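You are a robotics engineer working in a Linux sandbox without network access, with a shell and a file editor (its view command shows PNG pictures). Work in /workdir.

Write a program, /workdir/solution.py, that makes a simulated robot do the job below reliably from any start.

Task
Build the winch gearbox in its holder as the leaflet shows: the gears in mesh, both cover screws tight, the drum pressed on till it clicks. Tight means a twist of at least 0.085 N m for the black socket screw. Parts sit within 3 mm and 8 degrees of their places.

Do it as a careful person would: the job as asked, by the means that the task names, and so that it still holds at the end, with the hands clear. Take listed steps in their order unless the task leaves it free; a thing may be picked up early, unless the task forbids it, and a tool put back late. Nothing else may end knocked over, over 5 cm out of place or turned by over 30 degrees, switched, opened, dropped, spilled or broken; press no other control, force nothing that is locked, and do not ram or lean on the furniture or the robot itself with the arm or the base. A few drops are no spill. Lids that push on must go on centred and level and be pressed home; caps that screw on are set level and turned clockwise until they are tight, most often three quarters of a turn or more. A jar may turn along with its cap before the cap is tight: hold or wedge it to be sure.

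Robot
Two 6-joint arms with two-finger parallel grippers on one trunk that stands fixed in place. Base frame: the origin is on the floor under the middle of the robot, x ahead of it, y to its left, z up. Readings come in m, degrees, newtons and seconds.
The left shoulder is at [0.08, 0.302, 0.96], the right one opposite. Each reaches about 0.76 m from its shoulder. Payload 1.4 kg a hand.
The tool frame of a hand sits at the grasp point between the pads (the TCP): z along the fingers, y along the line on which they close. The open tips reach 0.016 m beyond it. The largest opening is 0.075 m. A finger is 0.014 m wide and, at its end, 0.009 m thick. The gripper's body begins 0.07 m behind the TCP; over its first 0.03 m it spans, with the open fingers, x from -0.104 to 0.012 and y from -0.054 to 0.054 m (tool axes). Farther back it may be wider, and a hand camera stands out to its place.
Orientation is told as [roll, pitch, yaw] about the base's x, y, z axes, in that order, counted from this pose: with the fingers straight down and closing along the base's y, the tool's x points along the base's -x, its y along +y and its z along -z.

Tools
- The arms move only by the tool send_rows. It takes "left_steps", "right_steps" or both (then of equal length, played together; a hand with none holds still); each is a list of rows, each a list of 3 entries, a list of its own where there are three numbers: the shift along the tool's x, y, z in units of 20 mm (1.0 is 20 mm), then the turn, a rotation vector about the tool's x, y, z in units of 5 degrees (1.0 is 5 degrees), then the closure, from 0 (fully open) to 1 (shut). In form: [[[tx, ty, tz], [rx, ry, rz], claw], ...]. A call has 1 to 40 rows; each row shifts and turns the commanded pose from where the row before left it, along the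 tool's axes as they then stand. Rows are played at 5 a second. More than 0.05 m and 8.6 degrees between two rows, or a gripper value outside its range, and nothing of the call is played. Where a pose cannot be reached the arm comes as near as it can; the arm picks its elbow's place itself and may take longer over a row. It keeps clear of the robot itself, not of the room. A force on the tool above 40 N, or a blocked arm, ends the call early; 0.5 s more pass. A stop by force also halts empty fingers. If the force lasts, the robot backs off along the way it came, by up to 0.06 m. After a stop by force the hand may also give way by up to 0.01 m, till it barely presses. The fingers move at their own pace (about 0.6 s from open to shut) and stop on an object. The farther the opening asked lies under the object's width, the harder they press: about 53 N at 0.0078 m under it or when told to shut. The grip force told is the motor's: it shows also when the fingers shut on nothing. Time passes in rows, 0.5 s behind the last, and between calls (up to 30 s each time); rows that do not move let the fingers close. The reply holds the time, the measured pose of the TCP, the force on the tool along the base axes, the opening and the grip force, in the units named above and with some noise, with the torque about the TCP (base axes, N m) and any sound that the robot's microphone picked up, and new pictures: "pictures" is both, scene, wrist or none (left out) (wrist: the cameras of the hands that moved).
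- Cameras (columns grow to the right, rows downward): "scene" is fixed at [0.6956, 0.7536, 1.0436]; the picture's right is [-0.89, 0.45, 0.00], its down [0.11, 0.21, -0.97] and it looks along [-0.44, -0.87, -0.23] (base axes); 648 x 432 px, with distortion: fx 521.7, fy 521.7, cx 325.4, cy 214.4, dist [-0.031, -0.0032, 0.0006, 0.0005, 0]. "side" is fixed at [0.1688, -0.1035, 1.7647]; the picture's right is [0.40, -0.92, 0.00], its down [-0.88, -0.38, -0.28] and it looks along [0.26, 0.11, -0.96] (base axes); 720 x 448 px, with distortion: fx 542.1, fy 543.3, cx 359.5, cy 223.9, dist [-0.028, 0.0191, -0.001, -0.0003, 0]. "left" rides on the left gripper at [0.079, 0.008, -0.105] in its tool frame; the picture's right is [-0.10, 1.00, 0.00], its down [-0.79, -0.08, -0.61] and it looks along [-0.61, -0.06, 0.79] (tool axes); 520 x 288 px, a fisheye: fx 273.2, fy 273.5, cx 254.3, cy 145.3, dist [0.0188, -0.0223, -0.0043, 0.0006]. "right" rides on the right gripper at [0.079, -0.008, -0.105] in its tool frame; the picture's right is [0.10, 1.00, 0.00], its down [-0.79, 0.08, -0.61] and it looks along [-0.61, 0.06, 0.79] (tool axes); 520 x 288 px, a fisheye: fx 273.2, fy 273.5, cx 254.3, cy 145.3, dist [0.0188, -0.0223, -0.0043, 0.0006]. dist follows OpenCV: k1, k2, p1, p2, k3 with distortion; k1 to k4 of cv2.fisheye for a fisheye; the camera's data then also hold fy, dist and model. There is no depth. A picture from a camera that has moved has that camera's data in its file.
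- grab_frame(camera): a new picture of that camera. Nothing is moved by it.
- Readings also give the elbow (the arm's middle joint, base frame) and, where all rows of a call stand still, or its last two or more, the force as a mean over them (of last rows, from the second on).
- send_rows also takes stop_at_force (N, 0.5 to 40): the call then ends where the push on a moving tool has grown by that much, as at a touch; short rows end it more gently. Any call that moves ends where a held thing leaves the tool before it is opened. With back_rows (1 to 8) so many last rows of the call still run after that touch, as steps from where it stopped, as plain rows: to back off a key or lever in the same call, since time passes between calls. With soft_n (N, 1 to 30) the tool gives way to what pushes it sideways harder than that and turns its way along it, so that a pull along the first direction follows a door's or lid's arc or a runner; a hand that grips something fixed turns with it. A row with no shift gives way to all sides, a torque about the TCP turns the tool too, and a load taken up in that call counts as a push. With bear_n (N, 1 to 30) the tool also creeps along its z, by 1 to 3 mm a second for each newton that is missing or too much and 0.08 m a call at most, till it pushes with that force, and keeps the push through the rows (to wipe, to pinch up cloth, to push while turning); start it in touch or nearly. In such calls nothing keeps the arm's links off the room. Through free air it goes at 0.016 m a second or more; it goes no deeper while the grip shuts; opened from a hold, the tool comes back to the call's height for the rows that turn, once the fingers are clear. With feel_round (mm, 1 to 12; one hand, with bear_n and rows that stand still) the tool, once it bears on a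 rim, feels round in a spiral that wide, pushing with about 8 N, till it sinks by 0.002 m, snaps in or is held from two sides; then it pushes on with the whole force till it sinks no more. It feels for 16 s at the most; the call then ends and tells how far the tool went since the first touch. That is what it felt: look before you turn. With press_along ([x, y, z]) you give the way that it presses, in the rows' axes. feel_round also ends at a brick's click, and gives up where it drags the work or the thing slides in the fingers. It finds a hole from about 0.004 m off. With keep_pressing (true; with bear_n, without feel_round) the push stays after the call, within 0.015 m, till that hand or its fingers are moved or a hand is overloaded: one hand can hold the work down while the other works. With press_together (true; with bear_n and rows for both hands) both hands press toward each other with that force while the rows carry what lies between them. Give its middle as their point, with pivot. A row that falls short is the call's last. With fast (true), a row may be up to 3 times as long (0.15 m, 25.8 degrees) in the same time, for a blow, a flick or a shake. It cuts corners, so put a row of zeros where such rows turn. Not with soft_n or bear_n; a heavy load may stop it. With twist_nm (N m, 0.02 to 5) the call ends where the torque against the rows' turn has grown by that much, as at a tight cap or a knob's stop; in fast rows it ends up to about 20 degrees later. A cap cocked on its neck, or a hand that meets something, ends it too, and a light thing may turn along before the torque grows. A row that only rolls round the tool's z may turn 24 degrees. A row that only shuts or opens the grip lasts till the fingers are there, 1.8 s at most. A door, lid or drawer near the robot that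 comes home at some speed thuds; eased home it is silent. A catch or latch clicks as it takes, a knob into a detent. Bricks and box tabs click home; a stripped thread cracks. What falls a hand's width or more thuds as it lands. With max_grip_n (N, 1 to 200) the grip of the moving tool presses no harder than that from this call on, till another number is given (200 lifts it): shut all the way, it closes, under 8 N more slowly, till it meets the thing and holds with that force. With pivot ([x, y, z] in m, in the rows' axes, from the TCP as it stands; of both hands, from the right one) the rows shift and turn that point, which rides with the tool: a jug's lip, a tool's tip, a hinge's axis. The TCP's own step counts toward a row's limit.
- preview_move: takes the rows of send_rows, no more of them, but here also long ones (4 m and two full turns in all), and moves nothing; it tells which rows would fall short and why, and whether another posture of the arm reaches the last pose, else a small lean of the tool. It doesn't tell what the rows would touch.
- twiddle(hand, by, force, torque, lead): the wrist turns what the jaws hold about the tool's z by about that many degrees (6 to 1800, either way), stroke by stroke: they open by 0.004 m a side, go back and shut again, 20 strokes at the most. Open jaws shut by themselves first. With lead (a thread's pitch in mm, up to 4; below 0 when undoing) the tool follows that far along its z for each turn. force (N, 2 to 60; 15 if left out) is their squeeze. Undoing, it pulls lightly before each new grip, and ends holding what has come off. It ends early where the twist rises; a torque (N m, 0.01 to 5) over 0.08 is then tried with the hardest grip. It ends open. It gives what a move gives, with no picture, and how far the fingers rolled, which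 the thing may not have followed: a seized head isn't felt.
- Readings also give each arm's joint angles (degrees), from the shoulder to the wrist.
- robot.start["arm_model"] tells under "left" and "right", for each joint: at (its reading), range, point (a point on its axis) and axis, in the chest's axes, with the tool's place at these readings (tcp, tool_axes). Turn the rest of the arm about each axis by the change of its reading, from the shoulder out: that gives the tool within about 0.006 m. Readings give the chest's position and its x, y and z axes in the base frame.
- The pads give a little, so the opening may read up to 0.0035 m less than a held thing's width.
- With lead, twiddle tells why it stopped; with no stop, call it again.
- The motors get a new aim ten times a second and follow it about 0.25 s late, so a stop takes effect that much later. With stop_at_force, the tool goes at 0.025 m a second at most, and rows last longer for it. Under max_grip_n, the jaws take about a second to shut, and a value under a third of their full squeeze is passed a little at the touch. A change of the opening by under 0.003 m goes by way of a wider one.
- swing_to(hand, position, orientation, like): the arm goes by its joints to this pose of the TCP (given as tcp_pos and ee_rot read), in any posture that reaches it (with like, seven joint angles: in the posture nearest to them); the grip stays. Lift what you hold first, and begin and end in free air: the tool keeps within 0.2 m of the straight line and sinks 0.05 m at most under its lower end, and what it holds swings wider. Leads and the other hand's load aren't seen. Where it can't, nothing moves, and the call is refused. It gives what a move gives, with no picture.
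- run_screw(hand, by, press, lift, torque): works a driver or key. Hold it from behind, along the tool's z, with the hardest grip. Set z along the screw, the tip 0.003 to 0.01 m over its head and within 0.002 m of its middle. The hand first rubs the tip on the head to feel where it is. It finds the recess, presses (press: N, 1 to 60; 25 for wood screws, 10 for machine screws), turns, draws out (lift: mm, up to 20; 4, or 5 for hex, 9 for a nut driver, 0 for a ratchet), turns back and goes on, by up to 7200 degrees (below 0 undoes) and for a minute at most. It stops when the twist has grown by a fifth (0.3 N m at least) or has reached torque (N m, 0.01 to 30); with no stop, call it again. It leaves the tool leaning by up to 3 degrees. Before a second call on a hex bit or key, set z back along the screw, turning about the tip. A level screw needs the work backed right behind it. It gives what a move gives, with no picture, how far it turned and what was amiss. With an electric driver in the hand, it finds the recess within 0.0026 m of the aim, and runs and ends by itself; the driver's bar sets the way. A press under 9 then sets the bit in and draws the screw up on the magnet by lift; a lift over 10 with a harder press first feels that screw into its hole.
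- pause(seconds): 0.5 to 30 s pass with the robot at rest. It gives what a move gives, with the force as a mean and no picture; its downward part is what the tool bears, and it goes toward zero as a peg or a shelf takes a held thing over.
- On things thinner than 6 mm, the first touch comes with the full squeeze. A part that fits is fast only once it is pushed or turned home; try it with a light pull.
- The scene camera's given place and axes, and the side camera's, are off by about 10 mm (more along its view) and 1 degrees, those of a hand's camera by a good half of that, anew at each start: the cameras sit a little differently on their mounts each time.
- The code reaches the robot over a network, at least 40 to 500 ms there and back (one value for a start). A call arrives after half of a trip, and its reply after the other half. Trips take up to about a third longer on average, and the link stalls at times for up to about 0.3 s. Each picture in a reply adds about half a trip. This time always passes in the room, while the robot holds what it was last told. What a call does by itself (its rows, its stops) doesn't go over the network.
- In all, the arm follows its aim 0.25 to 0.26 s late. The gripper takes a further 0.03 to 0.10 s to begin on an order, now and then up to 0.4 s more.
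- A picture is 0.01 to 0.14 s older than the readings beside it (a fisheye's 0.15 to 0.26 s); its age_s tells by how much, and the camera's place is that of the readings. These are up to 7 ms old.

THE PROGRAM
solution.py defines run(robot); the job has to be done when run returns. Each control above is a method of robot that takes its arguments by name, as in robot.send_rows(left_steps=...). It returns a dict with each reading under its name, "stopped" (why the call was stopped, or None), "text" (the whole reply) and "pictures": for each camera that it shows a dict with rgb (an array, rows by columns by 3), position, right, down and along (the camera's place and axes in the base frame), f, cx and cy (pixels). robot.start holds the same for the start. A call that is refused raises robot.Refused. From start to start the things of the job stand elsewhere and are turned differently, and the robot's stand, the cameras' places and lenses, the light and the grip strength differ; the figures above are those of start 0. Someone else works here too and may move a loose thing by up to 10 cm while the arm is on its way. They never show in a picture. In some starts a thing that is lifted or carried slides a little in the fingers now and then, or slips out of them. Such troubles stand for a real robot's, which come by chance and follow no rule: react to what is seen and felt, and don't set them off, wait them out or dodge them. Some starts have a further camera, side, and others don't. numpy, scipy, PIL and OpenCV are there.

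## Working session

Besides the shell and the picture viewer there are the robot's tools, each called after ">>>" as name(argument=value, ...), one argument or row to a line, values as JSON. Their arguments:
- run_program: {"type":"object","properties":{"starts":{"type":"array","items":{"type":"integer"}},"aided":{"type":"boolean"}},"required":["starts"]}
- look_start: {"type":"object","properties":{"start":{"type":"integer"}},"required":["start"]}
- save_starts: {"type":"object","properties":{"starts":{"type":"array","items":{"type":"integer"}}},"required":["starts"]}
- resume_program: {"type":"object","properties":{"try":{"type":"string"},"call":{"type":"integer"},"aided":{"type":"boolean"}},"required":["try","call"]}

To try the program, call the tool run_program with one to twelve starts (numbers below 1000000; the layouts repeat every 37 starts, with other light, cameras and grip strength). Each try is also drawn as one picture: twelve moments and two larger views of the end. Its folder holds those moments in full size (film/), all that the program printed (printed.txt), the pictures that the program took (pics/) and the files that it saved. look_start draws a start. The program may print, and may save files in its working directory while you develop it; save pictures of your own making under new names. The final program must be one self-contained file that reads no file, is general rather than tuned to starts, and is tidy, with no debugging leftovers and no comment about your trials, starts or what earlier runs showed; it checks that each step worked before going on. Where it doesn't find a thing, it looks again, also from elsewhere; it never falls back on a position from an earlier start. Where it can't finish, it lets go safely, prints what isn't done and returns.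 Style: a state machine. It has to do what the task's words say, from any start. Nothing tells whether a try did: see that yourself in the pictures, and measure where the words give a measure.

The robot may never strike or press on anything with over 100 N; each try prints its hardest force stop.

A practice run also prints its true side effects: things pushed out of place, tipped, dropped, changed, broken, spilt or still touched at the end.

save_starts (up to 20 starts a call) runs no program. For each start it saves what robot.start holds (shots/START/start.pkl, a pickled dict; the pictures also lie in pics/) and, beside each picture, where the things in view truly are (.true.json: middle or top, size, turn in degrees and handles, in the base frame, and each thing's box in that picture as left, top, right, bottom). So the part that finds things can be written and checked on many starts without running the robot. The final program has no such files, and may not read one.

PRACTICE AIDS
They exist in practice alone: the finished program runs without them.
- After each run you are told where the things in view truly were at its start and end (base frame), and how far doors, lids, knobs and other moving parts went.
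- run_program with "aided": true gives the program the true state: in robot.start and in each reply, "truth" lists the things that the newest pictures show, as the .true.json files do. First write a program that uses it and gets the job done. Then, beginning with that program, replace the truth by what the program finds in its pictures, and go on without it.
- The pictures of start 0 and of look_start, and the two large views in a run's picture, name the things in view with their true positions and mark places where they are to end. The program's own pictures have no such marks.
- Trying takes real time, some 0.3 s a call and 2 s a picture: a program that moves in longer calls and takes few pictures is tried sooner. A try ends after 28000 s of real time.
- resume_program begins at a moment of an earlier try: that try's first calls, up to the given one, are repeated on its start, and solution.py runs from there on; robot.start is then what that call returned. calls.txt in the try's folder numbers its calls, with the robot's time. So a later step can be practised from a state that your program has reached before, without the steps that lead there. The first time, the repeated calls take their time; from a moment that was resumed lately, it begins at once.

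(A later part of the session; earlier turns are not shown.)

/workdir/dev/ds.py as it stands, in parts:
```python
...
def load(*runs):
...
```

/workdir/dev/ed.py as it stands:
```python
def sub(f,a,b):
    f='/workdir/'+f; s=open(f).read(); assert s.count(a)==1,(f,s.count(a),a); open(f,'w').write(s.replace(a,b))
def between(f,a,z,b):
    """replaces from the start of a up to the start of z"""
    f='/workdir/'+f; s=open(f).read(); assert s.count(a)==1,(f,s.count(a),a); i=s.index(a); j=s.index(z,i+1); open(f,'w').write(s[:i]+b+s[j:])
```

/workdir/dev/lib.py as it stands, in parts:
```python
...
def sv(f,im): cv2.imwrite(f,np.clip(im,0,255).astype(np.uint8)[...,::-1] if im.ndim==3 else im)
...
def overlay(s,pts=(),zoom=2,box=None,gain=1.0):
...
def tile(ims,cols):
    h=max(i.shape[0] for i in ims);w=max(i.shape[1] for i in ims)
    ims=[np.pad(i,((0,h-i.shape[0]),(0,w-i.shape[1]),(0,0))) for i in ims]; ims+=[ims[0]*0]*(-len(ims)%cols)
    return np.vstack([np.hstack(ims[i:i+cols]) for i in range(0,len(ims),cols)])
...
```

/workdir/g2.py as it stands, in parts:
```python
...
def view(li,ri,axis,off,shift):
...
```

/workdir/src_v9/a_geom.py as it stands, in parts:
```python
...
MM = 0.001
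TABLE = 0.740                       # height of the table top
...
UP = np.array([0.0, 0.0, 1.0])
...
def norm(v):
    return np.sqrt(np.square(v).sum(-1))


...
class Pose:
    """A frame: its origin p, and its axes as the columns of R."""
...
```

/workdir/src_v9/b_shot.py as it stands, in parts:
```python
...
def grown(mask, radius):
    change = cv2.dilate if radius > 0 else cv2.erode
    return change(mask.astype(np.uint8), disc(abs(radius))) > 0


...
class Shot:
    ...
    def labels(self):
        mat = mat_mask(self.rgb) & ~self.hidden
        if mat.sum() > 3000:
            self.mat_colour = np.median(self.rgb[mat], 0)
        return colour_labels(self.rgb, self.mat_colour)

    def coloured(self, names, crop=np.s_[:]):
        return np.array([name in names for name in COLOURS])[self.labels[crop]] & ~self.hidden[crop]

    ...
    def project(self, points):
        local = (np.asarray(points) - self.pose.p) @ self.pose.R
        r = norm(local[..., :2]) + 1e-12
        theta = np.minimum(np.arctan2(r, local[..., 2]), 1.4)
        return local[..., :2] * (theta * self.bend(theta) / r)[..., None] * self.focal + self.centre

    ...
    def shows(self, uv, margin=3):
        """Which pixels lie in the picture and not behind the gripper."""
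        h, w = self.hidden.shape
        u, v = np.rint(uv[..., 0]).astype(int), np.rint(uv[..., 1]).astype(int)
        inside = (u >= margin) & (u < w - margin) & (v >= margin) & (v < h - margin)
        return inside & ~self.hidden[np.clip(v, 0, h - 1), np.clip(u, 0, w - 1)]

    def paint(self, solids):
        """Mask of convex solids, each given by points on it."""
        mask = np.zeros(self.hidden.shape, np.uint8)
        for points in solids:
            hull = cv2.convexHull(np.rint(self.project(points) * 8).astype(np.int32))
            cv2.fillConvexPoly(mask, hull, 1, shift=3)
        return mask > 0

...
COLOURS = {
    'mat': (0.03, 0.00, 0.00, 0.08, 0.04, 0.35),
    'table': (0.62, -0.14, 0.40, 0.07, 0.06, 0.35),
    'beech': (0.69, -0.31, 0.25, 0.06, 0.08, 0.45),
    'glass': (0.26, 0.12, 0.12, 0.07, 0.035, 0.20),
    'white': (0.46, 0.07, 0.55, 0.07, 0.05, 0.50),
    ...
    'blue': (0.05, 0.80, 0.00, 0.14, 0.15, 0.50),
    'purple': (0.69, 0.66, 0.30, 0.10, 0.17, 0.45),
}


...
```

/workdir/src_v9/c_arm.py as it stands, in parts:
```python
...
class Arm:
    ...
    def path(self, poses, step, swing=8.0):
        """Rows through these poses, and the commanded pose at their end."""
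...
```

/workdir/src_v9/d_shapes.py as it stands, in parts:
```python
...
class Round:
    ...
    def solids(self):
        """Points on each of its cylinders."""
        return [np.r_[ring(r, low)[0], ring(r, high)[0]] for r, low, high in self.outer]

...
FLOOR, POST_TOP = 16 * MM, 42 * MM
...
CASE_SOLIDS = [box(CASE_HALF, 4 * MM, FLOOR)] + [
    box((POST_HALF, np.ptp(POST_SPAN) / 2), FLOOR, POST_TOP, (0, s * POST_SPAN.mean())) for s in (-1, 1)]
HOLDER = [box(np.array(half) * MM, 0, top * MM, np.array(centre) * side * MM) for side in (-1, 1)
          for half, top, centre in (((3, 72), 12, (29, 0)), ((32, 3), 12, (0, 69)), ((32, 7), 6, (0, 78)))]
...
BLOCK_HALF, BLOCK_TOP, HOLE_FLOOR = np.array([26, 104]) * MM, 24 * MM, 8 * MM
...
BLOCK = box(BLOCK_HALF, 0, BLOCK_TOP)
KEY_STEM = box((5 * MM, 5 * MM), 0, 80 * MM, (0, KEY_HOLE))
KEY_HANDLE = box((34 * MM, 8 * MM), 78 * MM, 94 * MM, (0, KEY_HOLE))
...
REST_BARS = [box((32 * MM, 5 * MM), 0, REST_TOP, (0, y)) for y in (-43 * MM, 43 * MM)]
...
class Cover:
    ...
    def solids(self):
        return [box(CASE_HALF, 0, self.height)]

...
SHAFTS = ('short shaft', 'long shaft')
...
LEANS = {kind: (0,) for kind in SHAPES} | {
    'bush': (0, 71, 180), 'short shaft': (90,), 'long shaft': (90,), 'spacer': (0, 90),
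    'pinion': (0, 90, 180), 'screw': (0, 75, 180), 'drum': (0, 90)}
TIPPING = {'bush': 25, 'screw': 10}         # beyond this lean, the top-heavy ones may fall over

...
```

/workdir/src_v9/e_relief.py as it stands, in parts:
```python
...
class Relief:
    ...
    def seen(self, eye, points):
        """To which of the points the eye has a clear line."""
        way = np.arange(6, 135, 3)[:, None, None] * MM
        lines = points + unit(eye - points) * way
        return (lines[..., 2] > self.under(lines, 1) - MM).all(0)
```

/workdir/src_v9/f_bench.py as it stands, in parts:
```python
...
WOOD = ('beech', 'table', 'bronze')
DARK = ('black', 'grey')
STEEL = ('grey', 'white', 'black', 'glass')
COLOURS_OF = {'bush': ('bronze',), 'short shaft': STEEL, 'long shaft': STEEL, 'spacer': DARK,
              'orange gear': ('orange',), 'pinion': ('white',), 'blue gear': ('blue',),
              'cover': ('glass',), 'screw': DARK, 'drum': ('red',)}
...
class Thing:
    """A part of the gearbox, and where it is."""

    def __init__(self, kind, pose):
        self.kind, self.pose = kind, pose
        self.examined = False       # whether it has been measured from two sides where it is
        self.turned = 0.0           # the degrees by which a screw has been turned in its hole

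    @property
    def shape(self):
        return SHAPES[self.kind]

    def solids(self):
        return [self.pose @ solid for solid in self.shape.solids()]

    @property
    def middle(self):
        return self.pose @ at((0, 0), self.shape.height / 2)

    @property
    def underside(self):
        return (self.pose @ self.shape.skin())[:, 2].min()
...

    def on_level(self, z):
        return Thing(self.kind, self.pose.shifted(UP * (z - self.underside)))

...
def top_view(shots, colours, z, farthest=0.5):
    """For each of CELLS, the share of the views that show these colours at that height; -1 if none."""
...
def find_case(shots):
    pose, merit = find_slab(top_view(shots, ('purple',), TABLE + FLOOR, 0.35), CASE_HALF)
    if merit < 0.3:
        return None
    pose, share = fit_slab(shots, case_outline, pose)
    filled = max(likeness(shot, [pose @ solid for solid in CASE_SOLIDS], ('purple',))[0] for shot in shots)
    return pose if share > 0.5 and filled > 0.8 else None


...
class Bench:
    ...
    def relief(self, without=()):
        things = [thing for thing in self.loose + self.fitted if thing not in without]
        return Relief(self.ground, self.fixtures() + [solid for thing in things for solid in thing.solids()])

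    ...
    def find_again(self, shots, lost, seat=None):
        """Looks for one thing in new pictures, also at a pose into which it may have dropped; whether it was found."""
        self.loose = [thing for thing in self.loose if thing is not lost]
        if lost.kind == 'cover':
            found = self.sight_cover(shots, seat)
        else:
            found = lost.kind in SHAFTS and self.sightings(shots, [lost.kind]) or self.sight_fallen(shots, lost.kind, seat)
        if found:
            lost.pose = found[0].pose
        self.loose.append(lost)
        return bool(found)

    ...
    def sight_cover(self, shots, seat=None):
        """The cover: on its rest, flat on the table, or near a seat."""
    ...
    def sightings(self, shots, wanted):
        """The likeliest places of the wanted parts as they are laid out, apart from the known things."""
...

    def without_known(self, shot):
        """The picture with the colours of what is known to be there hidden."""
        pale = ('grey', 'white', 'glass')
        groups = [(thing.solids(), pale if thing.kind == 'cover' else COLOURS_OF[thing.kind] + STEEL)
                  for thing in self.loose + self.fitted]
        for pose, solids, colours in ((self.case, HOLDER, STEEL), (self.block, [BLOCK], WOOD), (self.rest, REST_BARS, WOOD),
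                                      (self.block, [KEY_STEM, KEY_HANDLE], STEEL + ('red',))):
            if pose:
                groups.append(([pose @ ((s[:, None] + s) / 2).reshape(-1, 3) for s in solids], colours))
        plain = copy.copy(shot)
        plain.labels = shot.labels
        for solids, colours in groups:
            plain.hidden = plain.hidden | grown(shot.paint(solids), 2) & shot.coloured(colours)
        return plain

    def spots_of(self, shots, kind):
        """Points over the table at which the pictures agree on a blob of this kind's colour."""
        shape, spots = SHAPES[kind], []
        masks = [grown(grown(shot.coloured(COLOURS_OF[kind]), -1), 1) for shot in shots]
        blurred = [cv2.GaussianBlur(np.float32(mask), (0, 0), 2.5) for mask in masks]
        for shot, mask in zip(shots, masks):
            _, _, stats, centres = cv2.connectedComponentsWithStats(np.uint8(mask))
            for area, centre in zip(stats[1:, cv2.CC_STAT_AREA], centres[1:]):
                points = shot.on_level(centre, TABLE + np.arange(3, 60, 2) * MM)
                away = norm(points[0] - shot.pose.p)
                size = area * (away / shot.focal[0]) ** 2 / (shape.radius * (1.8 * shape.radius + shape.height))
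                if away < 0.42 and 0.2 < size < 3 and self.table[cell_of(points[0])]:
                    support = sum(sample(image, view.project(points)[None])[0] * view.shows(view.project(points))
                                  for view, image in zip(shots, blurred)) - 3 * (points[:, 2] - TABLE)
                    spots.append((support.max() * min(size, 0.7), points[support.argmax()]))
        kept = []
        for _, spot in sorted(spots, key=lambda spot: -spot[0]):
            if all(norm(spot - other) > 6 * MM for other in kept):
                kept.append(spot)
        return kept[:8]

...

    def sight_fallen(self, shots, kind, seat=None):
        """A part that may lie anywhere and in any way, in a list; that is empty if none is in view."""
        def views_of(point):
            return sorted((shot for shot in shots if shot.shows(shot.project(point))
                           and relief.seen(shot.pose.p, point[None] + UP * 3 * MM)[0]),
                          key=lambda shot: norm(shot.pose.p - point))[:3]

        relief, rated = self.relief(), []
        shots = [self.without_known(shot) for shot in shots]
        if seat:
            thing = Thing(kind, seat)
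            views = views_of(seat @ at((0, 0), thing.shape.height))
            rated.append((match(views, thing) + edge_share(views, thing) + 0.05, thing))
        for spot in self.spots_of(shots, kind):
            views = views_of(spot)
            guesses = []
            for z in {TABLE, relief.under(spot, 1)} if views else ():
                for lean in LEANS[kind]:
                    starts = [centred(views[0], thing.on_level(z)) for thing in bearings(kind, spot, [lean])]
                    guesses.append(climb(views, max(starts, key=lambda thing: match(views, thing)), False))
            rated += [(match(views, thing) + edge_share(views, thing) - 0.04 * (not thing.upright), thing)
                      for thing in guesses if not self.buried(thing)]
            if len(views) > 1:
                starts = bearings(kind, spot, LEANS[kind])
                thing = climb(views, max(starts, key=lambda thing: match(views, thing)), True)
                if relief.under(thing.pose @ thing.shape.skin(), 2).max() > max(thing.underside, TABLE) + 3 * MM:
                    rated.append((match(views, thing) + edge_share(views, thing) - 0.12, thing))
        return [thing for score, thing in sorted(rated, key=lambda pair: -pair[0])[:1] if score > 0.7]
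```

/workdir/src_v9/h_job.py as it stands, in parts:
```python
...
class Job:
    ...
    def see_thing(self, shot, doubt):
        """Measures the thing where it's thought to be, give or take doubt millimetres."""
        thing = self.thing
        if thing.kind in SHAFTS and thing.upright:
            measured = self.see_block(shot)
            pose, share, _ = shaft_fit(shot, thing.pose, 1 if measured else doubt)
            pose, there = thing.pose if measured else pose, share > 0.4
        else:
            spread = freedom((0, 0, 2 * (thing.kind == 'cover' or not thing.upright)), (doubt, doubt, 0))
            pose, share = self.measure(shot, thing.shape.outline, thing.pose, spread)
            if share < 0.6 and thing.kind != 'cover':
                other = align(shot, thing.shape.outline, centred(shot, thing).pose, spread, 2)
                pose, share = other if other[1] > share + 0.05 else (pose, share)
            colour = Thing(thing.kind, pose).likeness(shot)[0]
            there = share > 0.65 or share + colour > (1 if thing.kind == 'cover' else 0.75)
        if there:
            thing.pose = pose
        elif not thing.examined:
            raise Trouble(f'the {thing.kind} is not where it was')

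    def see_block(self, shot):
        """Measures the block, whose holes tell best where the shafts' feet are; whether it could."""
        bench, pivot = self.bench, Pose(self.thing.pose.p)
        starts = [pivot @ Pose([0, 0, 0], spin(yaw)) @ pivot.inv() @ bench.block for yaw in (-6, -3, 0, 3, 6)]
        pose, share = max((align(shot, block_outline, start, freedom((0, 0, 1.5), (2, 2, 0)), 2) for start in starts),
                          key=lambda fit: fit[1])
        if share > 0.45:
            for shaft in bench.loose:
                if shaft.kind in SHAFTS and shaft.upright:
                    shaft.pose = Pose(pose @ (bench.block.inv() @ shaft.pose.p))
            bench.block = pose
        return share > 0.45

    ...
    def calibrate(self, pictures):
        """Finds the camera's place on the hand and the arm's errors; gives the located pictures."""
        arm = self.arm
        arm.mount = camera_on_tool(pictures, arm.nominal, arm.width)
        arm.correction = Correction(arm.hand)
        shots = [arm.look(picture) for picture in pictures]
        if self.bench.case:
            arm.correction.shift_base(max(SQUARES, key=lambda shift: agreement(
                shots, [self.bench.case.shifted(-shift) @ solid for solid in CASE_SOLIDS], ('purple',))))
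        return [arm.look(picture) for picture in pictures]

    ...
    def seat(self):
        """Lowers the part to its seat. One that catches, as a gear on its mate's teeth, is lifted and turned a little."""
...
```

```bash
cd /workdir && grep -rhoE "would fall short.{0,420}" runs/*/log.txt runs/*/printed.txt 2>/dev/null | sort | uniq -c | sort -rn | head -8; grep -rhE "robot's body" runs/041_start29/* 2>/dev/null | cut -c1-600 | head -4; cat dev/harness.py | head -80
```

```text
     20 would fall short: row 1, 2, 3, 4, 5, 6, 7, 8, 9, 10, 11, 12, 13, 14, 15, 16, 17, 18, 19, 20, 21, 22, 23, 24, 25, 26, 27, 28, 29, 30, 31, 32 (row 1: the arm woul
     12 would fall short: row 10, 11, 12, 13, 14, 15, 16, 17, 18, 19, 20, 21, 22, 23, 24, 25, 26, 27, 28, 29, 30, 31, 32 (row 10: the arm would meet the robot's body; short by 0.005 m and 0.0 degrees; no clear posture reaches the last pose from here)
      7 would fall short: row 12, 13, 14, 15, 16, 17, 18, 19, 20, 21, 22, 23, 24, 25, 26, 27, 28, 29, 30, 31, 32, 33, 34 (row 12: the arm would meet the robot's body; short by 0.005 m and 0.0 degrees; no clear posture reaches the last pose from here)
      7 would fall short: row 11, 12, 13, 14, 15, 16, 17, 18, 19, 20, 21, 22, 23, 24, 25, 26, 27, 28, 29, 30, 31, 32, 33 (row 11: the arm would meet the robot's body; short by 0.005 m and 0.0 degrees; no clear posture reaches the last pose from here)
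      7 would fall short: row 11, 12, 13, 14, 15, 16, 17, 18, 19, 20, 21, 22, 23, 24, 25, 26, 27, 28, 29, 30, 31, 32 (row 11: the arm would meet the robot's body; short by 0.006 m and 0.0 degrees; no clear posture reaches the last pose from here)
      6 would fall short: row 14, 15, 16, 17, 18, 19, 20, 21, 22, 23, 24, 25, 26, 27, 28, 29, 30, 31, 32, 33, 34 (row 14: the arm would meet the robot's body; short by 0.006 m and 0.0 degrees; no clear posture reaches the last pose from here)
      6 would fall short: row 13, 14, 15, 16, 17, 18, 19, 20, 21, 22, 23, 24, 25, 26, 27, 28, 29, 30, 31, 32, 33 (row 13: the arm would meet the robot's body; short by 0.006 m and 0.0 degrees; no clear posture reaches the last pose from here)
      6 would fall short: row 10, 11, 12, 13, 14, 15, 16, 17, 18, 19, 20, 21, 22, 23, 24, 25, 26, 27, 28, 29, 30, 31, 32 (row 10: the arm would meet the robot's body; short by 0.004 m and 0.0 degrees; no clear posture reaches the last pose from here)
 239  579.9           move _inject 14 [262.4  28.9 811.8] F [-1.  2.  1.] w 61.80   left hand out of reach, approached as far as the arm can: row 2 (row 2: the arm would meet the robot's body; short by 0.003 m and 0.0 degrees)
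 241  581.8           move _inject 15 [262.7  29.1 811.8] F [-1.  1.  1.] w 61.80   left hand out of reach, approached as far as the arm can: row 1 (row 1: the arm would meet the robot's body; short by 0.004 m and 0.0 degrees)
 257  635.2           move _inject 14 [263.   29.5 798.6] F [-0. -1.  2.] w 61.50   left hand out of reach, approached as far as the arm can: row 7 (row 7: the arm would meet the robot's body; short by 0.004 m and 0.0 degrees)
 259  637.2           move _inject 12 [263.1  30.  798.3] F [-1.  1.  2.] w 61.50   left hand out of reach, approached as far as the arm can: row 1 (row 1: the arm would meet the robot's body; short by 0.003 m and 0.0 degrees)


# ---- dev only ----
import pickle, sys, io, time, traceback
np.set_printoptions(precision=4, suppress=True, linewidth=200)
_G = globals()
class Rec:
    def __init__(s, robot):
        s.r = robot; s.log = [('start', {}, robot.start)]; s.Refused = robot.Refused; s.start = robot.start
        s.base = 0; s.f = open('log.pkl', 'wb'); pickle.dump(s.log[0], s.f); s.n = 0; s.t = 0; s.truth = {}
    def __getattr__(s, n):
        def f(**k):
            try:
                o = getattr(s.r, n)(**k)
            finally:
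                s.n += 1
            pickle.dump((n, k, o), s.f); s.f.flush()
            if s.f.tell() > 33e6: s.f = open(f'log{s.n:05d}.pkl', 'wb')
            s.t = o.get('t', s.t)
            if o.get('truth'): s.truth = o['truth']
            if o.get('stopped') and 'changed by' not in o['stopped']: L('   STOP', o['stopped'][:120])
            return o
        return f
_logf = open('log.txt', 'w'); REC = None
def L(*a):
    print(f'{REC.base+REC.n:4d} {REC.t:6.1f}', *[f'{v:.2f}' if isinstance(v, (float, np.floating)) else v for v in a], file=_logf, flush=True)
def mm(v): return np.round(np.asarray(v) * 1e3, 1)
def dm(v): return np.round(np.asarray(v) * ([57.3] * 3 + [1e3] * 3), 1)
class _P(pickle.Pickler):
    def persistent_id(s, o):
        if o is REC: return 'robot'
        if isinstance(o, type) and _G.get(o.__name__) is o: return 'c:' + o.__name__
        if callable(o) and _G.get(getattr(o, '__name__', '')) is o: return 'c:' + o.__name__
        for k, v in SHAPES.items():
            if o is v: return 's:' + k
    def reducer_override(s, o):
        if not isinstance(o, type) and _G.get(type(o).__name__) is type(o) and not isinstance(o, BaseException):
            return object.__new__, (type(o),), o.__dict__
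        return NotImplemented
class _U(pickle.Unpickler):
    def persistent_load(s, k):
        return REC if k == 'robot' else _G[k[2:]] if k[0] == 'c' else SHAPES[k[2:]]
def checkpoint(state, note=''):
    n = REC.base + REC.n
    with open(f'state_{n}.pkl', 'wb') as f: _P(f).dump(state)
    L('== checkpoint', note)
def restore(run, n):
    REC.base = n
    return _U(open(f'/workdir/runs/{run}/state_{n}.pkl', 'rb')).load()
_npic = [0]
def show(s, pts=(), name='', zoom=2, box=None):
    im = np.clip((s.rgb / 255) ** 0.75 * 255, 0, 255)
    x0, y0, x1, y1 = [int(v) for v in (box if box is not None else (0, 0, 520, 288))]
    im = cv2.warpAffine(im, np.array([[zoom, 0, -x0 * zoom], [0, zoom, -y0 * zoom]], float), (int((x1 - x0) * zoom), int((y1 - y0) * zoom)), flags=cv2.INTER_CUBIC)
    im = np.ascontiguousarray(np.clip(im, 0, 255).astype(np.uint8))
    for P, col in zip(pts, [(255, 255, 0), (255, 0, 255), (0, 255, 255)] * 9):
        for q in (s.project(P).reshape(-1, 2) - [x0, y0]) * zoom: cv2.circle(im, (int(round(q[0])), int(round(q[1]))), 1 if zoom > 2.5 else 0, col, -1)
    cv2.putText(im, f'{REC.base+REC.n} {name}', (2, 12), 0, .45, (255, 255, 255))
    cv2.imwrite(f'my_{REC.base+REC.n:04d}_{_npic[0]}.png', im[..., ::-1]); _npic[0] += 1
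def drawn(s, outline, pose): return pose @ outline(pose.inv() @ s.pose.p)[0]
def zoomed(s, items, name='', half=55):
    pts = [drawn(s, o, p) for o, p in items]; c = s.project(pts[0].mean(0))
    show(s, pts, name, 165 / half, (c[0] - half, c[1] - half, c[0] + half, c[1] + half))
def run(robot):
    global REC
    REC = Rec(robot)
    try:
        dev_main(REC)
    except Exception:
        L(traceback.format_exc()); print(traceback.format_exc()[-600:])
```

```bash
cd /workdir && cat dev/truthbench.py; V=1 timeout 300 python3 dev/t_find.py 041_start6:184,210 2>&1 | tail -40
```

```text
exec(open('/workdir/dev/survey.py').read())
WANT=[s.kind for s in LEAFLET]
def truth_bench(s):
    T=layout(s); B=Bench(); B.mat[:]=True
    for t in T:
        n=t['name']; c=np.array(t['centre']); k=KINDS.get(n)
        if 'case' in n: B.case=Pose(at(c,TABLE),spin(t['yaw']+90))
        elif 'parts block' in n: B.block=Pose(at(c,TABLE),spin(t['yaw']+90))
        elif 'gearbox cover' in n: B.rest=Pose(at(c,TABLE),spin(t['yaw']+90)); B.loose.append(Thing('cover',B.rest.shifted(UP*REST_TOP)))
        elif k: B.loose.append(Thing(k,Pose(at(c,TABLE+HOLE_FLOOR if 'shaft' in k else .756 if c[2]>.76 else TABLE))))
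        elif 'feeder' in n and 'size' in t:
            m=(abs((CELLS-at(c,0))@spin(t['yaw']))[...,:2]<np.array(t['size'][:2])/2+.015).all(-1); B.ground[m]=80
    B.bare=B.table=(CELLS[...,0]>.16)&(CELLS[...,0]<.8)&(B.ground==0)
    return B,T
def fake_arms(s):
    r=Fake(); r.start=pickle.load(open(f'/workdir/shots/{s}/start.pkl','rb')); A=[Arm(r,h) for h in HANDS]
    for a in A: a.mount=a.nominal
    return A
def full_bench(s):
    B,T=truth_bench(s)
    if B.case is None:
        p=pickle.load(open(f'/workdir/shots/{s}/start.pkl','rb'))['pictures']['scene']; r,g,b=p['rgb'].astype(float).transpose(2,0,1)
        m=grown(grown((b>1.45*g)&(r>1.1*g)&(b>1.15*r),-1),1); _,_,st,c=cv2.connectedComponentsWithStats(np.uint8(m)); best_=None
        for k in np.argsort(-st[1:,4])+1:
            d=np.array(p['along'])+np.array(p['right'])*(c[k][0]-p['cx'])/p['f']+np.array(p['down'])*(c[k][1]-p['cy'])/p['f']; q=p['position']+d*(.762-p['position'][2])/d[2]
            if .25<q[0]<.52 and abs(q[1])<.16: break
        B.case=Pose(at(q,TABLE))
    sh=sorted(B.of_kind('short shaft'),key=lambda t:norm(t.pose.p-B.of_kind('long shaft')[0].pose.p)); u=unit(sh[1].pose.p-B.of_kind('long shaft')[0].pose.p)
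    B.block=Pose(at(sh[1].pose.p-u*.085,TABLE),spin(np.degrees(np.arctan2(-u[0],u[1]))))
    d=CELLS-B.case.p; B.mat=(d[...,0]>-.11)&(d[...,0]<.25)&(abs(d[...,1])<.25)
    B.bare=B.table=(CELLS[...,0]>.16)&(CELLS[...,0]<.8)&(B.ground==0)
    return B,T
     [ 340.4 -121.3  766. ] 0 0 1 0.0 0.29
041_start6 184 3 spacer False seat [ 339.8 -121.5  744.5] 0 0 | true (array([ 343.2, -141.2,  760. ]), -103.0, 0) 0.2s
     [ 343.7 -140.7  760.5] 0 0 3 0.12 0.62
     [ 343.5 -141.1  761.5] 106 90 3 0.13 0.37
     [ 341.3 -141.6  751.5] 60 90 3 0.11 0.3
041_start6 210 6 spacer True  [ 343.7 -140.7  760.5] 0 0 | true (array([ 343.2, -141.2,  760. ]), -103.0, 0) 0.7s
```

```bash
cd /workdir && cat > /tmp/col.py <<'E'
import sys,time; sys.path.insert(0,'/workdir/dev')
from ds import *
run='041_start6'; S=load(run); D=pickle.load(open(f'/workdir/v/ds_{run}.pkl','rb'))
f=[f for f in D['finds'] if f['n']==210][0]; V=[s for s in S if s.n in f['ns']]
th=Thing('spacer',Pose([.3437,-.1407,.756])); ims=[]
names=list(COLOURS)
for v in V:
    v.labels
    m=grown(v.paint(th.solids()),-1)&~v.hidden
    if m.sum()<10: continue
    r,g,b=cv2.split(np.log((cv2.GaussianBlur(v.rgb,(0,0),.7)+3)/np.float32(v.mat_colour+3)))
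    F=np.dstack([r-g,b-g,(r+g+b)/3])
    print(v.n,m.sum(),np.round(np.percentile(F[m],[15,50,85],axis=0).T,2).tolist(),collections.Counter(names[k] for k in v.labels[m]).most_common(3))
    p=v.coloured(('purple',))&~grown(m,4)
    print('   purple',np.round(np.percentile(F[p],[1,5,50,95],axis=0).T,2).tolist())
    c=v.project(th.middle); ims.append(overlay(v,[],3,(c[0]-45,c[1]-45,c[0]+45,c[1]+45)))
sv('/workdir/v/a.png',tile(ims,6))
E
python3 /tmp/col.py
```

```text
200 193 [[0.54, 0.61, 0.68], [0.45, 0.58, 0.7], [-1.0, -0.84, -0.57]] [('purple', 170), ('black', 23)]
   purple [[0.5, 0.55, 0.7, 0.73], [0.26, 0.37, 0.7, 0.74], [-0.43, -0.13, 0.37, 0.6]]
202 189 [[0.53, 0.65, 0.74], [0.37, 0.7, 0.91], [-1.92, -1.29, -0.46]] [('purple', 111), ('black', 78)]
   purple [[0.44, 0.54, 0.71, 0.76], [0.25, 0.32, 0.74, 0.83], [-1.01, -0.74, 0.2, 0.61]]
204 288 [[0.5, 0.55, 0.6], [0.34, 0.44, 0.57], [-0.62, -0.53, -0.29]] [('purple', 187), ('grey', 73), ('black', 28)]
   purple [[0.5, 0.57, 0.68, 0.74], [0.28, 0.41, 0.66, 0.81], [-0.49, -0.16, 0.46, 0.63]]
206 243 [[0.64, 0.71, 0.72], [0.68, 0.78, 0.84], [-1.35, -0.31, -0.09]] [('purple', 227), ('black', 16)]
   purple [[0.46, 0.53, 0.69, 0.74], [0.26, 0.4, 0.71, 0.81], [-0.77, -0.53, 0.1, 0.4]]
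208 218 [[0.5, 0.58, 0.67], [0.37, 0.51, 0.67], [-0.97, -0.86, -0.63]] [('purple', 120), ('black', 83), ('grey', 15)]
   purple [[0.51, 0.57, 0.71, 0.74], [0.28, 0.4, 0.7, 0.78], [-0.6, -0.25, 0.32, 0.58]]
210 221 [[0.7, 0.7, 0.71], [0.69, 0.74, 0.75], [0.24, 0.27, 0.4]] [('purple', 221)]
   purple [[0.48, 0.54, 0.69, 0.74], [0.24, 0.29, 0.69, 0.78], [-0.64, -0.32, 0.25, 0.56]]
```

View /workdir/v/a.png

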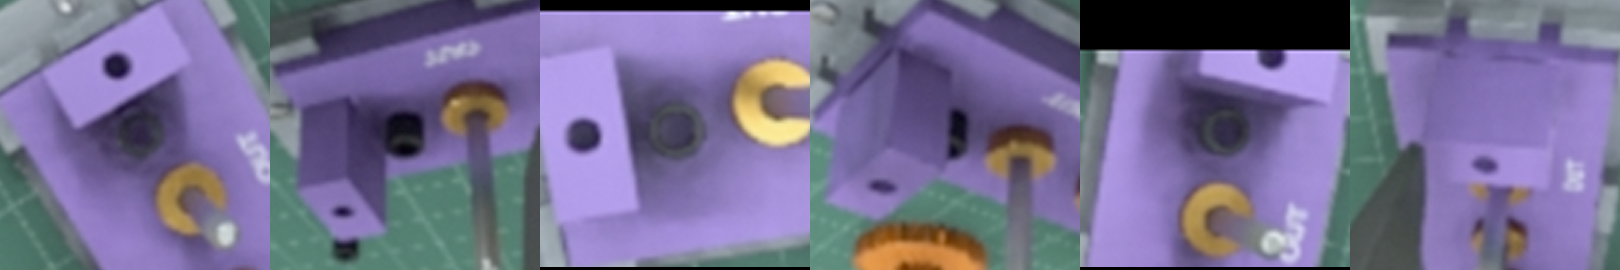

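```bash
cd /workdir && cat > /tmp/e1.py <<'E'
import sys; sys.path.insert(0,'/workdir/dev')
from ed import *
# ---------- colours
sub('src/b_shot.py',"""    'purple': (0.69, 0.66, 0.30, 0.10, 0.17, 0.45),
""","""    'purple': (0.69, 0.66, 0.30, 0.10, 0.17, 0.45),
    'dusk': (0.60, 0.55, -1.10, 0.10, 0.20, 0.35),
""")
sub('src/f_bench.py',"DARK = ('black', 'grey')","DARK = ('black', 'grey', 'dusk')\nPURPLE = ('purple', 'dusk')")
sub('src/f_bench.py',"top_view(shots, ('purple',), TABLE + FLOOR, 0.35)","top_view(shots, PURPLE, TABLE + FLOOR, 0.35)")
sub('src/f_bench.py',"for solid in CASE_SOLIDS], ('purple',))[0]","for solid in CASE_SOLIDS], PURPLE)[0]")
sub('src/h_job.py',"for solid in CASE_SOLIDS], ('purple',))))","for solid in CASE_SOLIDS], PURPLE)))")
# ---------- shafts may stand on the mat
sub('src/d_shapes.py',"'short shaft': (90,), 'long shaft': (90,), 'spacer': (0, 90),","'short shaft': (0, 90), 'long shaft': (0, 90), 'spacer': (0, 90),")
sub('src/d_shapes.py',"TIPPING = {'bush': 25, 'screw': 10}         # beyond this lean, the top-heavy ones may fall over",
"# Beyond this lean, the top-heavy ones may fall over when they are let go.\nTIPPING = {'bush': 25, 'screw': 10, 'short shaft': -1, 'long shaft': -1}")
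sub('src/f_bench.py',"""    def on_level(self, z):
        return Thing(""","""    @property
    def in_block(self):
        return self.kind in SHAFTS and self.upright and abs(self.pose.p[2] - TABLE - HOLE_FLOOR) < 0.1 * MM

    def on_level(self, z):
        return Thing(""")
sub('src/h_job.py',"""        if thing.kind in SHAFTS and thing.upright:
            measured""","""        if thing.in_block:
            measured""")
sub('src/h_job.py',"                if shaft.kind in SHAFTS and shaft.upright:\n","                if shaft.in_block:\n")
# ---------- finding fallen parts
sub('src/f_bench.py',"""        self.loose = [thing for thing in self.loose if thing is not lost]
        if lost.kind == 'cover':
            found = self.sight_cover(shots, seat)
        else:
            found = lost.kind in SHAFTS and self.sightings(shots, [lost.kind]) or self.sight_fallen(shots, lost.kind, seat)
""","""        self.loose = [thing for thing in self.loose if thing is not lost]
        if lost.kind == 'cover':
            found = self.sight_cover(shots, seat)
        else:
            found = (lost.kind in SHAFTS and self.sightings(shots, [lost.kind])
                     or self.sight_fallen(shots, lost.kind, lost, seat))
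""")
between('src/f_bench.py',"    def without_known(self, shot):","    def spots_of(",'''    def without_known(self, shot):
        """The picture with the colours of what is known to be there hidden, and with the glints on coloured parts."""
        glints = shot.coloured(STEEL) & ~grown(grown(shot.coloured(STEEL), -3), 4)
        groups = [(thing.solids(), ('grey', 'white', 'glass') if thing.kind == 'cover' else
                   COLOURS_OF[thing.kind] + STEEL * (COLOURS_OF[thing.kind][0] in STEEL + DARK))
                  for thing in self.loose + self.fitted]
        for pose, solids, colours in ((self.case, HOLDER, STEEL), (self.block, [BLOCK], WOOD), (self.rest, REST_BARS, WOOD),
                                      (self.block, [KEY_STEM, KEY_HANDLE], STEEL + ('red',))):
            if pose:
                groups.append(([pose @ ((s[:, None] + s) / 2).reshape(-1, 3) for s in solids], colours))
        plain = copy.copy(shot)
        plain.labels = shot.labels
        for solids, colours in groups:
            plain.hidden = plain.hidden | grown(shot.paint(solids), 2) & (shot.coloured(colours) | glints)
        return plain

''')
sub('src/f_bench.py',"np.arange(3, 60, 2) * MM","np.arange(3, 78, 2) * MM")
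between('src/f_bench.py',"    def sight_fallen(self, shots, kind, seat=None):","        relief, rated = self.relief(), []",'''    def sight_fallen(self, shots, kind, last=None, seat=None):
        """A part that may lie anywhere and in any way, in a list; that is empty if none is in view.

        It is likeliest near where it was last, and it may have dropped into a seat.
        """
        def views_of(point):
            return sorted((shot for shot in shots if shot.shows(shot.project(point))
                           and relief.seen(shot.pose.p, point[None] + UP * 3 * MM)[0]),
                          key=lambda shot: norm(shot.pose.p - point))[:3]

''')
sub('src/f_bench.py',"""        for spot in self.spots_of(shots, kind):
            views = views_of(spot)""","""        for spot in self.spots_of(shots, kind) + ([last.middle] if last else []):
            views = views_of(spot)""")
sub('src/f_bench.py',"""        return [thing for score, thing in sorted(rated, key=lambda pair: -pair[0])[:1] if score > 0.7]""",
"""        rated = [(score - (norm((thing.middle - last.middle)[:2]) if last else 0), thing) for score, thing in rated if score > 0.7]
        return [thing for _, thing in sorted(rated, key=lambda pair: -pair[0])[:1]]""")
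E
python3 /tmp/e1.py && cat dev/ds.py | head -30 && timeout 550 python3 dev/t_find.py 041_start6 041_start14 041_start26 041_start20 041_start24 2>&1 | cut -c1-200
```

```text
from lib import *
NAMES={'bush':'bush','short shaft':'short steel','long shaft':'long steel','spacer':'spacer','orange gear':'orange','pinion':'pinion','blue gear':'blue','cover':'gearbox cover','screw':'socket screw','drum':'drum','case':'gearbox case'}
def load(*runs):
    out=[]
    for run in runs:
        D=pickle.load(open(f'/workdir/v/ds_{run}.pkl','rb')); S=[]
        for d in D['shots']:
            s=Shot.__new__(Shot); s.__dict__=dict(d); s.rgb=d['rgb'].astype(np.float32); s.hidden=np.unpackbits(d['hidden']).reshape(288,520)>0; s.mat_colour=np.array([62.,104,92]); s.run=run
            for k in ('pose','tool','thing','held','case'): setattr(s,k,d[k] and Pose(*d[k]))
            s.step=d['step'] and Step(*(('fit',)+tuple(d['step']))[-5:]); S.append(s)
        c0=[np.array(t['centre'])-s.case.p for s in S for t in s.truth or [] if 'gearbox case' in t['name'] and s.case]
        shift=at(np.mean(c0[:12],0),0)
        for s in S: s.shift=shift
        out+=S
    return out
def true_of(s,kind,near):
    c=[t for t in s.truth or [] if NAMES[kind] in t['name']]
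    if not c: return None
    t=min(c,key=lambda t:norm(np.array(t['centre'])-s.shift-near))
    return np.array(t['centre'])-s.shift-UP*(SHAPES[kind].height/2), t['tilt']
def mm(v): return np.round(np.asarray(v)*1e3,1)
def load_bench(name):
    D=pickle.load(open(f'/workdir/v/bench_{name}.pkl','rb')); B=Bench(); Q=lambda p: p and Pose(*p)
    B.loose,B.fitted=([Thing(k,Q(p)) for k,p in D[n]] for n in ('loose','fitted'))
    B.case,B.block,B.rest=Q(D['case']),Q(D['block']),Q(D['rest']); B.ground,B.mat,B.bare=D['ground'],D['mat'],D['bare']; B.table=grown(grown(B.bare,25),-25)&(B.ground==0)
    class F: start=D['start']
    A=[]
    for h,m,t in D['arms']:
        a=Arm(F,h); a.mount=Q(m); a.correction.terms=t; A.append(a)
    S=[]
041_start6 137 3 short shaft False seat [338.9 -91.3 761.5] 0 0 | true (array([341.2, -91.2, 769. ]), -120.0, 0) 0.6s
041_start6 143 6 short shaft False seat [338.9 -91.3 761.5] 0 0 | true (array([341.2, -91.2, 769. ]), -120.0, 0) 1.9s
041_start6 184 3 spacer True seat [ 342.6 -142.1  760.5] 0 0 | true (array([ 343.2, -141.2,  760. ]), -103.0, 0) 0.7s
041_start6 190 6 spacer True seat [ 342.8 -141.6  760.5] 0 0 | true (array([ 343.2, -141.2,  760. ]), -103.0, 0) 1.1s
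041_start6 204 3 spacer True  [ 342.6 -142.5  760.5] 0 0 | true (array([ 343.2, -141.2,  760. ]), -103.0, 0) 0.7s
041_start6 210 6 spacer True  [ 342.6 -142.5  760.5] 0 0 | true (array([ 343.2, -141.2,  760. ]), -103.0, 0) 1.9s
041_start6 215 2 spacer True  [ 342.4 -142.   761.5] 90 90 | true (array([ 343.2, -141.2,  760. ]), -103.0, 0) 0.7s
041_start14 45 3 bush True  [387.1 308.8 746.8] 0 0 | true (array([386.9, 309.1, 747. ]), -31.0, 0) 1.0s
041_start14 49 2 bush True  [387.9 308.5 746.8] 0 0 | true (array([386.9, 309.1, 747. ]), -31.0, 0) 0.6s
041_start14 185 3 spacer True seat [324.4  16.3 745.5] 77 90 | true (array([323.9,  16.1, 745. ]), 73.0, 90) 0.3s
041_start14 189 2 spacer True  [324.7  15.8 745.5] -7 90 | true (array([323.9,  16.1, 745. ]), 73.0, 90) 0.4s
041_start14 206 2 spacer True  [444.1 -18.2 744.5] 0 0 | true (array([442.9, -17.9, 744. ]), -108.0, 0) 0.3s
041_start14 263 3 pinion False seat [379.2  75.2 749. ] 0 0 | true (array([370.9,  62.1, 779. ]), 137.0, 180) 0.9s
041_start14 269 6 pinion True seat [370.3  61.4 782.3] -98 113 | true (array([370.9,  62.1, 779. ]), 137.0, 180) 2.0s
041_start26 160 3 spacer False seat [382.6 -22.3 744.5] 0 0 | true (array([380.2, -25. , 807. ]), 61.0, 37) 0.3s
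041_start26 167 6 spacer False seat [382.6 -22.3 744.5] 0 0 | true (array([380.2, -25. , 807. ]), 61.0, 37) 0.6s
041_start20 148 3 short shaft True  [444.5 153.7 761.5] 0 0 | true (array([429. , 160.1, 761. ]), -121.0, 0) 0.9s
041_start20 154 6 short shaft False  [399.2 129.4 761.5] 0 0 | true (array([429. , 160.1, 761. ]), -121.0, 0) 1.0s
041_start24 86 3 bush True  [393.3 329.6 746.8] 0 0 | true (array([393.4, 329.2, 747. ]), 54.0, 0) 0.5s
041_start24 90 2 bush True  [394.4 329.5 746.8] 0 0 | true (array([393.4, 329.2, 747. ]), 54.0, 0) 0.6s
041_start24 142 3 short shaft False seat [320.8  49.  761.5] 0 0 | true (array([320.4,  48.2, 769. ]), -177.0, 0) 0.8s
041_start24 148 6 short shaft False seat [320.8  49.  761.5] 0 0 | true (array([320.4,  48.2, 769. ]), -177.0, 0) 1.3s
041_start24 206 3 orange gear True  [227.4 160.6 749. ] 0 0 | true (array([226.4, 159.2, 749. ]), -49.0, 0) 0.7s
041_start24 210 2 orange gear True  [225.7 158.9 749. ] 0 0 | true (array([226.4, 159.2, 749. ]), -49.0, 0) 0.5s
041_start24 248 3 pinion True seat [304.4  82.9 765. ] 0 0 | true (array([302.4,  83.2, 765. ]), 95.0, 0) 0.5s
041_start24 253 2 pinion True  [184.9 -47.9 749. ] 180 180 | true (array([302.4,  83.2, 765. ]), 95.0, 0) 1.0s
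041_start24 269 3 pinion False  [185.4 -46.5 749. ] -180 180 | true (array([302.4,  83.2, 765. ]), 95.0, 0) 0.4s
041_start24 275 6 pinion False  [185.4 -46.5 749. ] -180 180 | true (array([302.4,  83.2, 765. ]), 95.0, 0) 0.5s
```

```bash
cd /workdir && cat > /tmp/v2.py <<'E'
import sys,time; sys.path.insert(0,'/workdir/dev')
from ds import *
ims=[]
for run,n,P in (('041_start24',253,(.3024,.0832,.765)),('041_start20',154,(.429,.160,.761)),('041_start26',167,(.3802,-.025,.807))):
    S=load(run); D=pickle.load(open(f'/workdir/v/ds_{run}.pkl','rb'))
    f=[f for f in D['finds'] if f['n']==n][0]; V=[s for s in S if s.n in f['ns']]
    for v in V[:4] if n>200 else V[::2] if n==154 else V[1:5]:
        ims.append(overlay(v,[(np.array([P]),(255,0,0))],1,(0,0,520,288)))
sv('/workdir/v/a.png',tile(ims,3))
E
python3 /tmp/v2.py; V=1 python3 dev/t_find.py 041_start24:253 041_start20:148,154 041_start26:167 | cut -c1-150 | tail -60; python3 /tmp/v2.py
```

```text
     [306.2  81.3 765. ] 0 0 2 0.29 0.36
     [306.6  82.3 765. ] -158 90 2 0.27 0.31
     [302.6  82.5 765. ] 180 180 2 0.25 0.0
     [304.5  81.8 760.9] 15 23 2 0.34 0.38
     [183.4 -51.3 749. ] 0 0 1 0.42 0.12
     [187.9 -48.9 749. ] 158 90 1 0.5 0.17
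     [184.9 -47.9 749. ] 180 180 1 0.4 0.35
     [192.6 -44.5 749. ] 0 0 1 0.36 0.15
     [193.  -45.8 749. ] -164 90 1 0.48 0.25
     [194.9 -40.3 749. ] 180 180 1 0.38 0.34
     [305.3  81.7 765. ] 0 0 2 0.29 0.3
     [303.1  85.9 765. ] -79 90 2 0.27 0.21
     [302.7  82.4 765. ] 180 180 2 0.25 0.0
     [304.5  81.8 761. ] 15 23 2 0.34 0.37
041_start24 253 2 pinion True  [184.9 -47.9 749. ] 180 180 | true (array([302.4,  83.2, 765. ]), 95.0, 0) 1.1s
     [444.5 153.7 761.5] 0 0 3 0.22 0.5
     [442.9 154.  761.5] 0 0 3 0.22 0.43
     [447.4 152.1 761.5] 0 0 3 0.23 0.32
     [449.4 160.3 744.5] 0 90 3 0.08 0.0
     [399.2 129.4 761.5] 0 0 3 0.0 0.19
     [399.2 129.4 743. ] 0 90 3 0.0 0.21
041_start20 148 3 short shaft True  [444.5 153.7 761.5] 0 0 | true (array([429. , 160.1, 761. ]), -121.0, 0) 1.1s
     [429.2 140.6 743. ] 86 90 3 0.11 0.31
     [429.4 141.  743. ] 86 90 3 0.12 0.28
     [429.2 141.3 743. ] 86 90 3 0.11 0.27
     [399.2 129.4 761.5] 0 0 3 0.0 0.21
     [402.2 126.4 743. ] 90 90 3 0.0 0.44
041_start20 154 6 short shaft False  [399.2 129.4 761.5] 0 0 | true (array([429. , 160.1, 761. ]), -121.0, 0) 1.4s
     [379.7 -21.9 766. ] 0 0 1 0.0 0.15
     [384.5 -27.4 765.5] 0 0 2 0.0 0.28
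     [384.5 -27.4 766.5] 0 90 2 0.0 0.23
     [382.5 -24.4 804.8] 34 128 2 0.53 0.0
     [375.4 -23.2 765.5] 0 0 3 0.0 0.0
     [375.4 -23.2 766.5] 0 90 3 0.0 0.43
     [380.6 -24.  807.4] 23 105 3 0.37 0.0
041_start26 167 6 spacer False seat [382.6 -22.3 744.5] 0 0 | true (array([380.2, -25. , 807. ]), 61.0, 37) 0.6s
```

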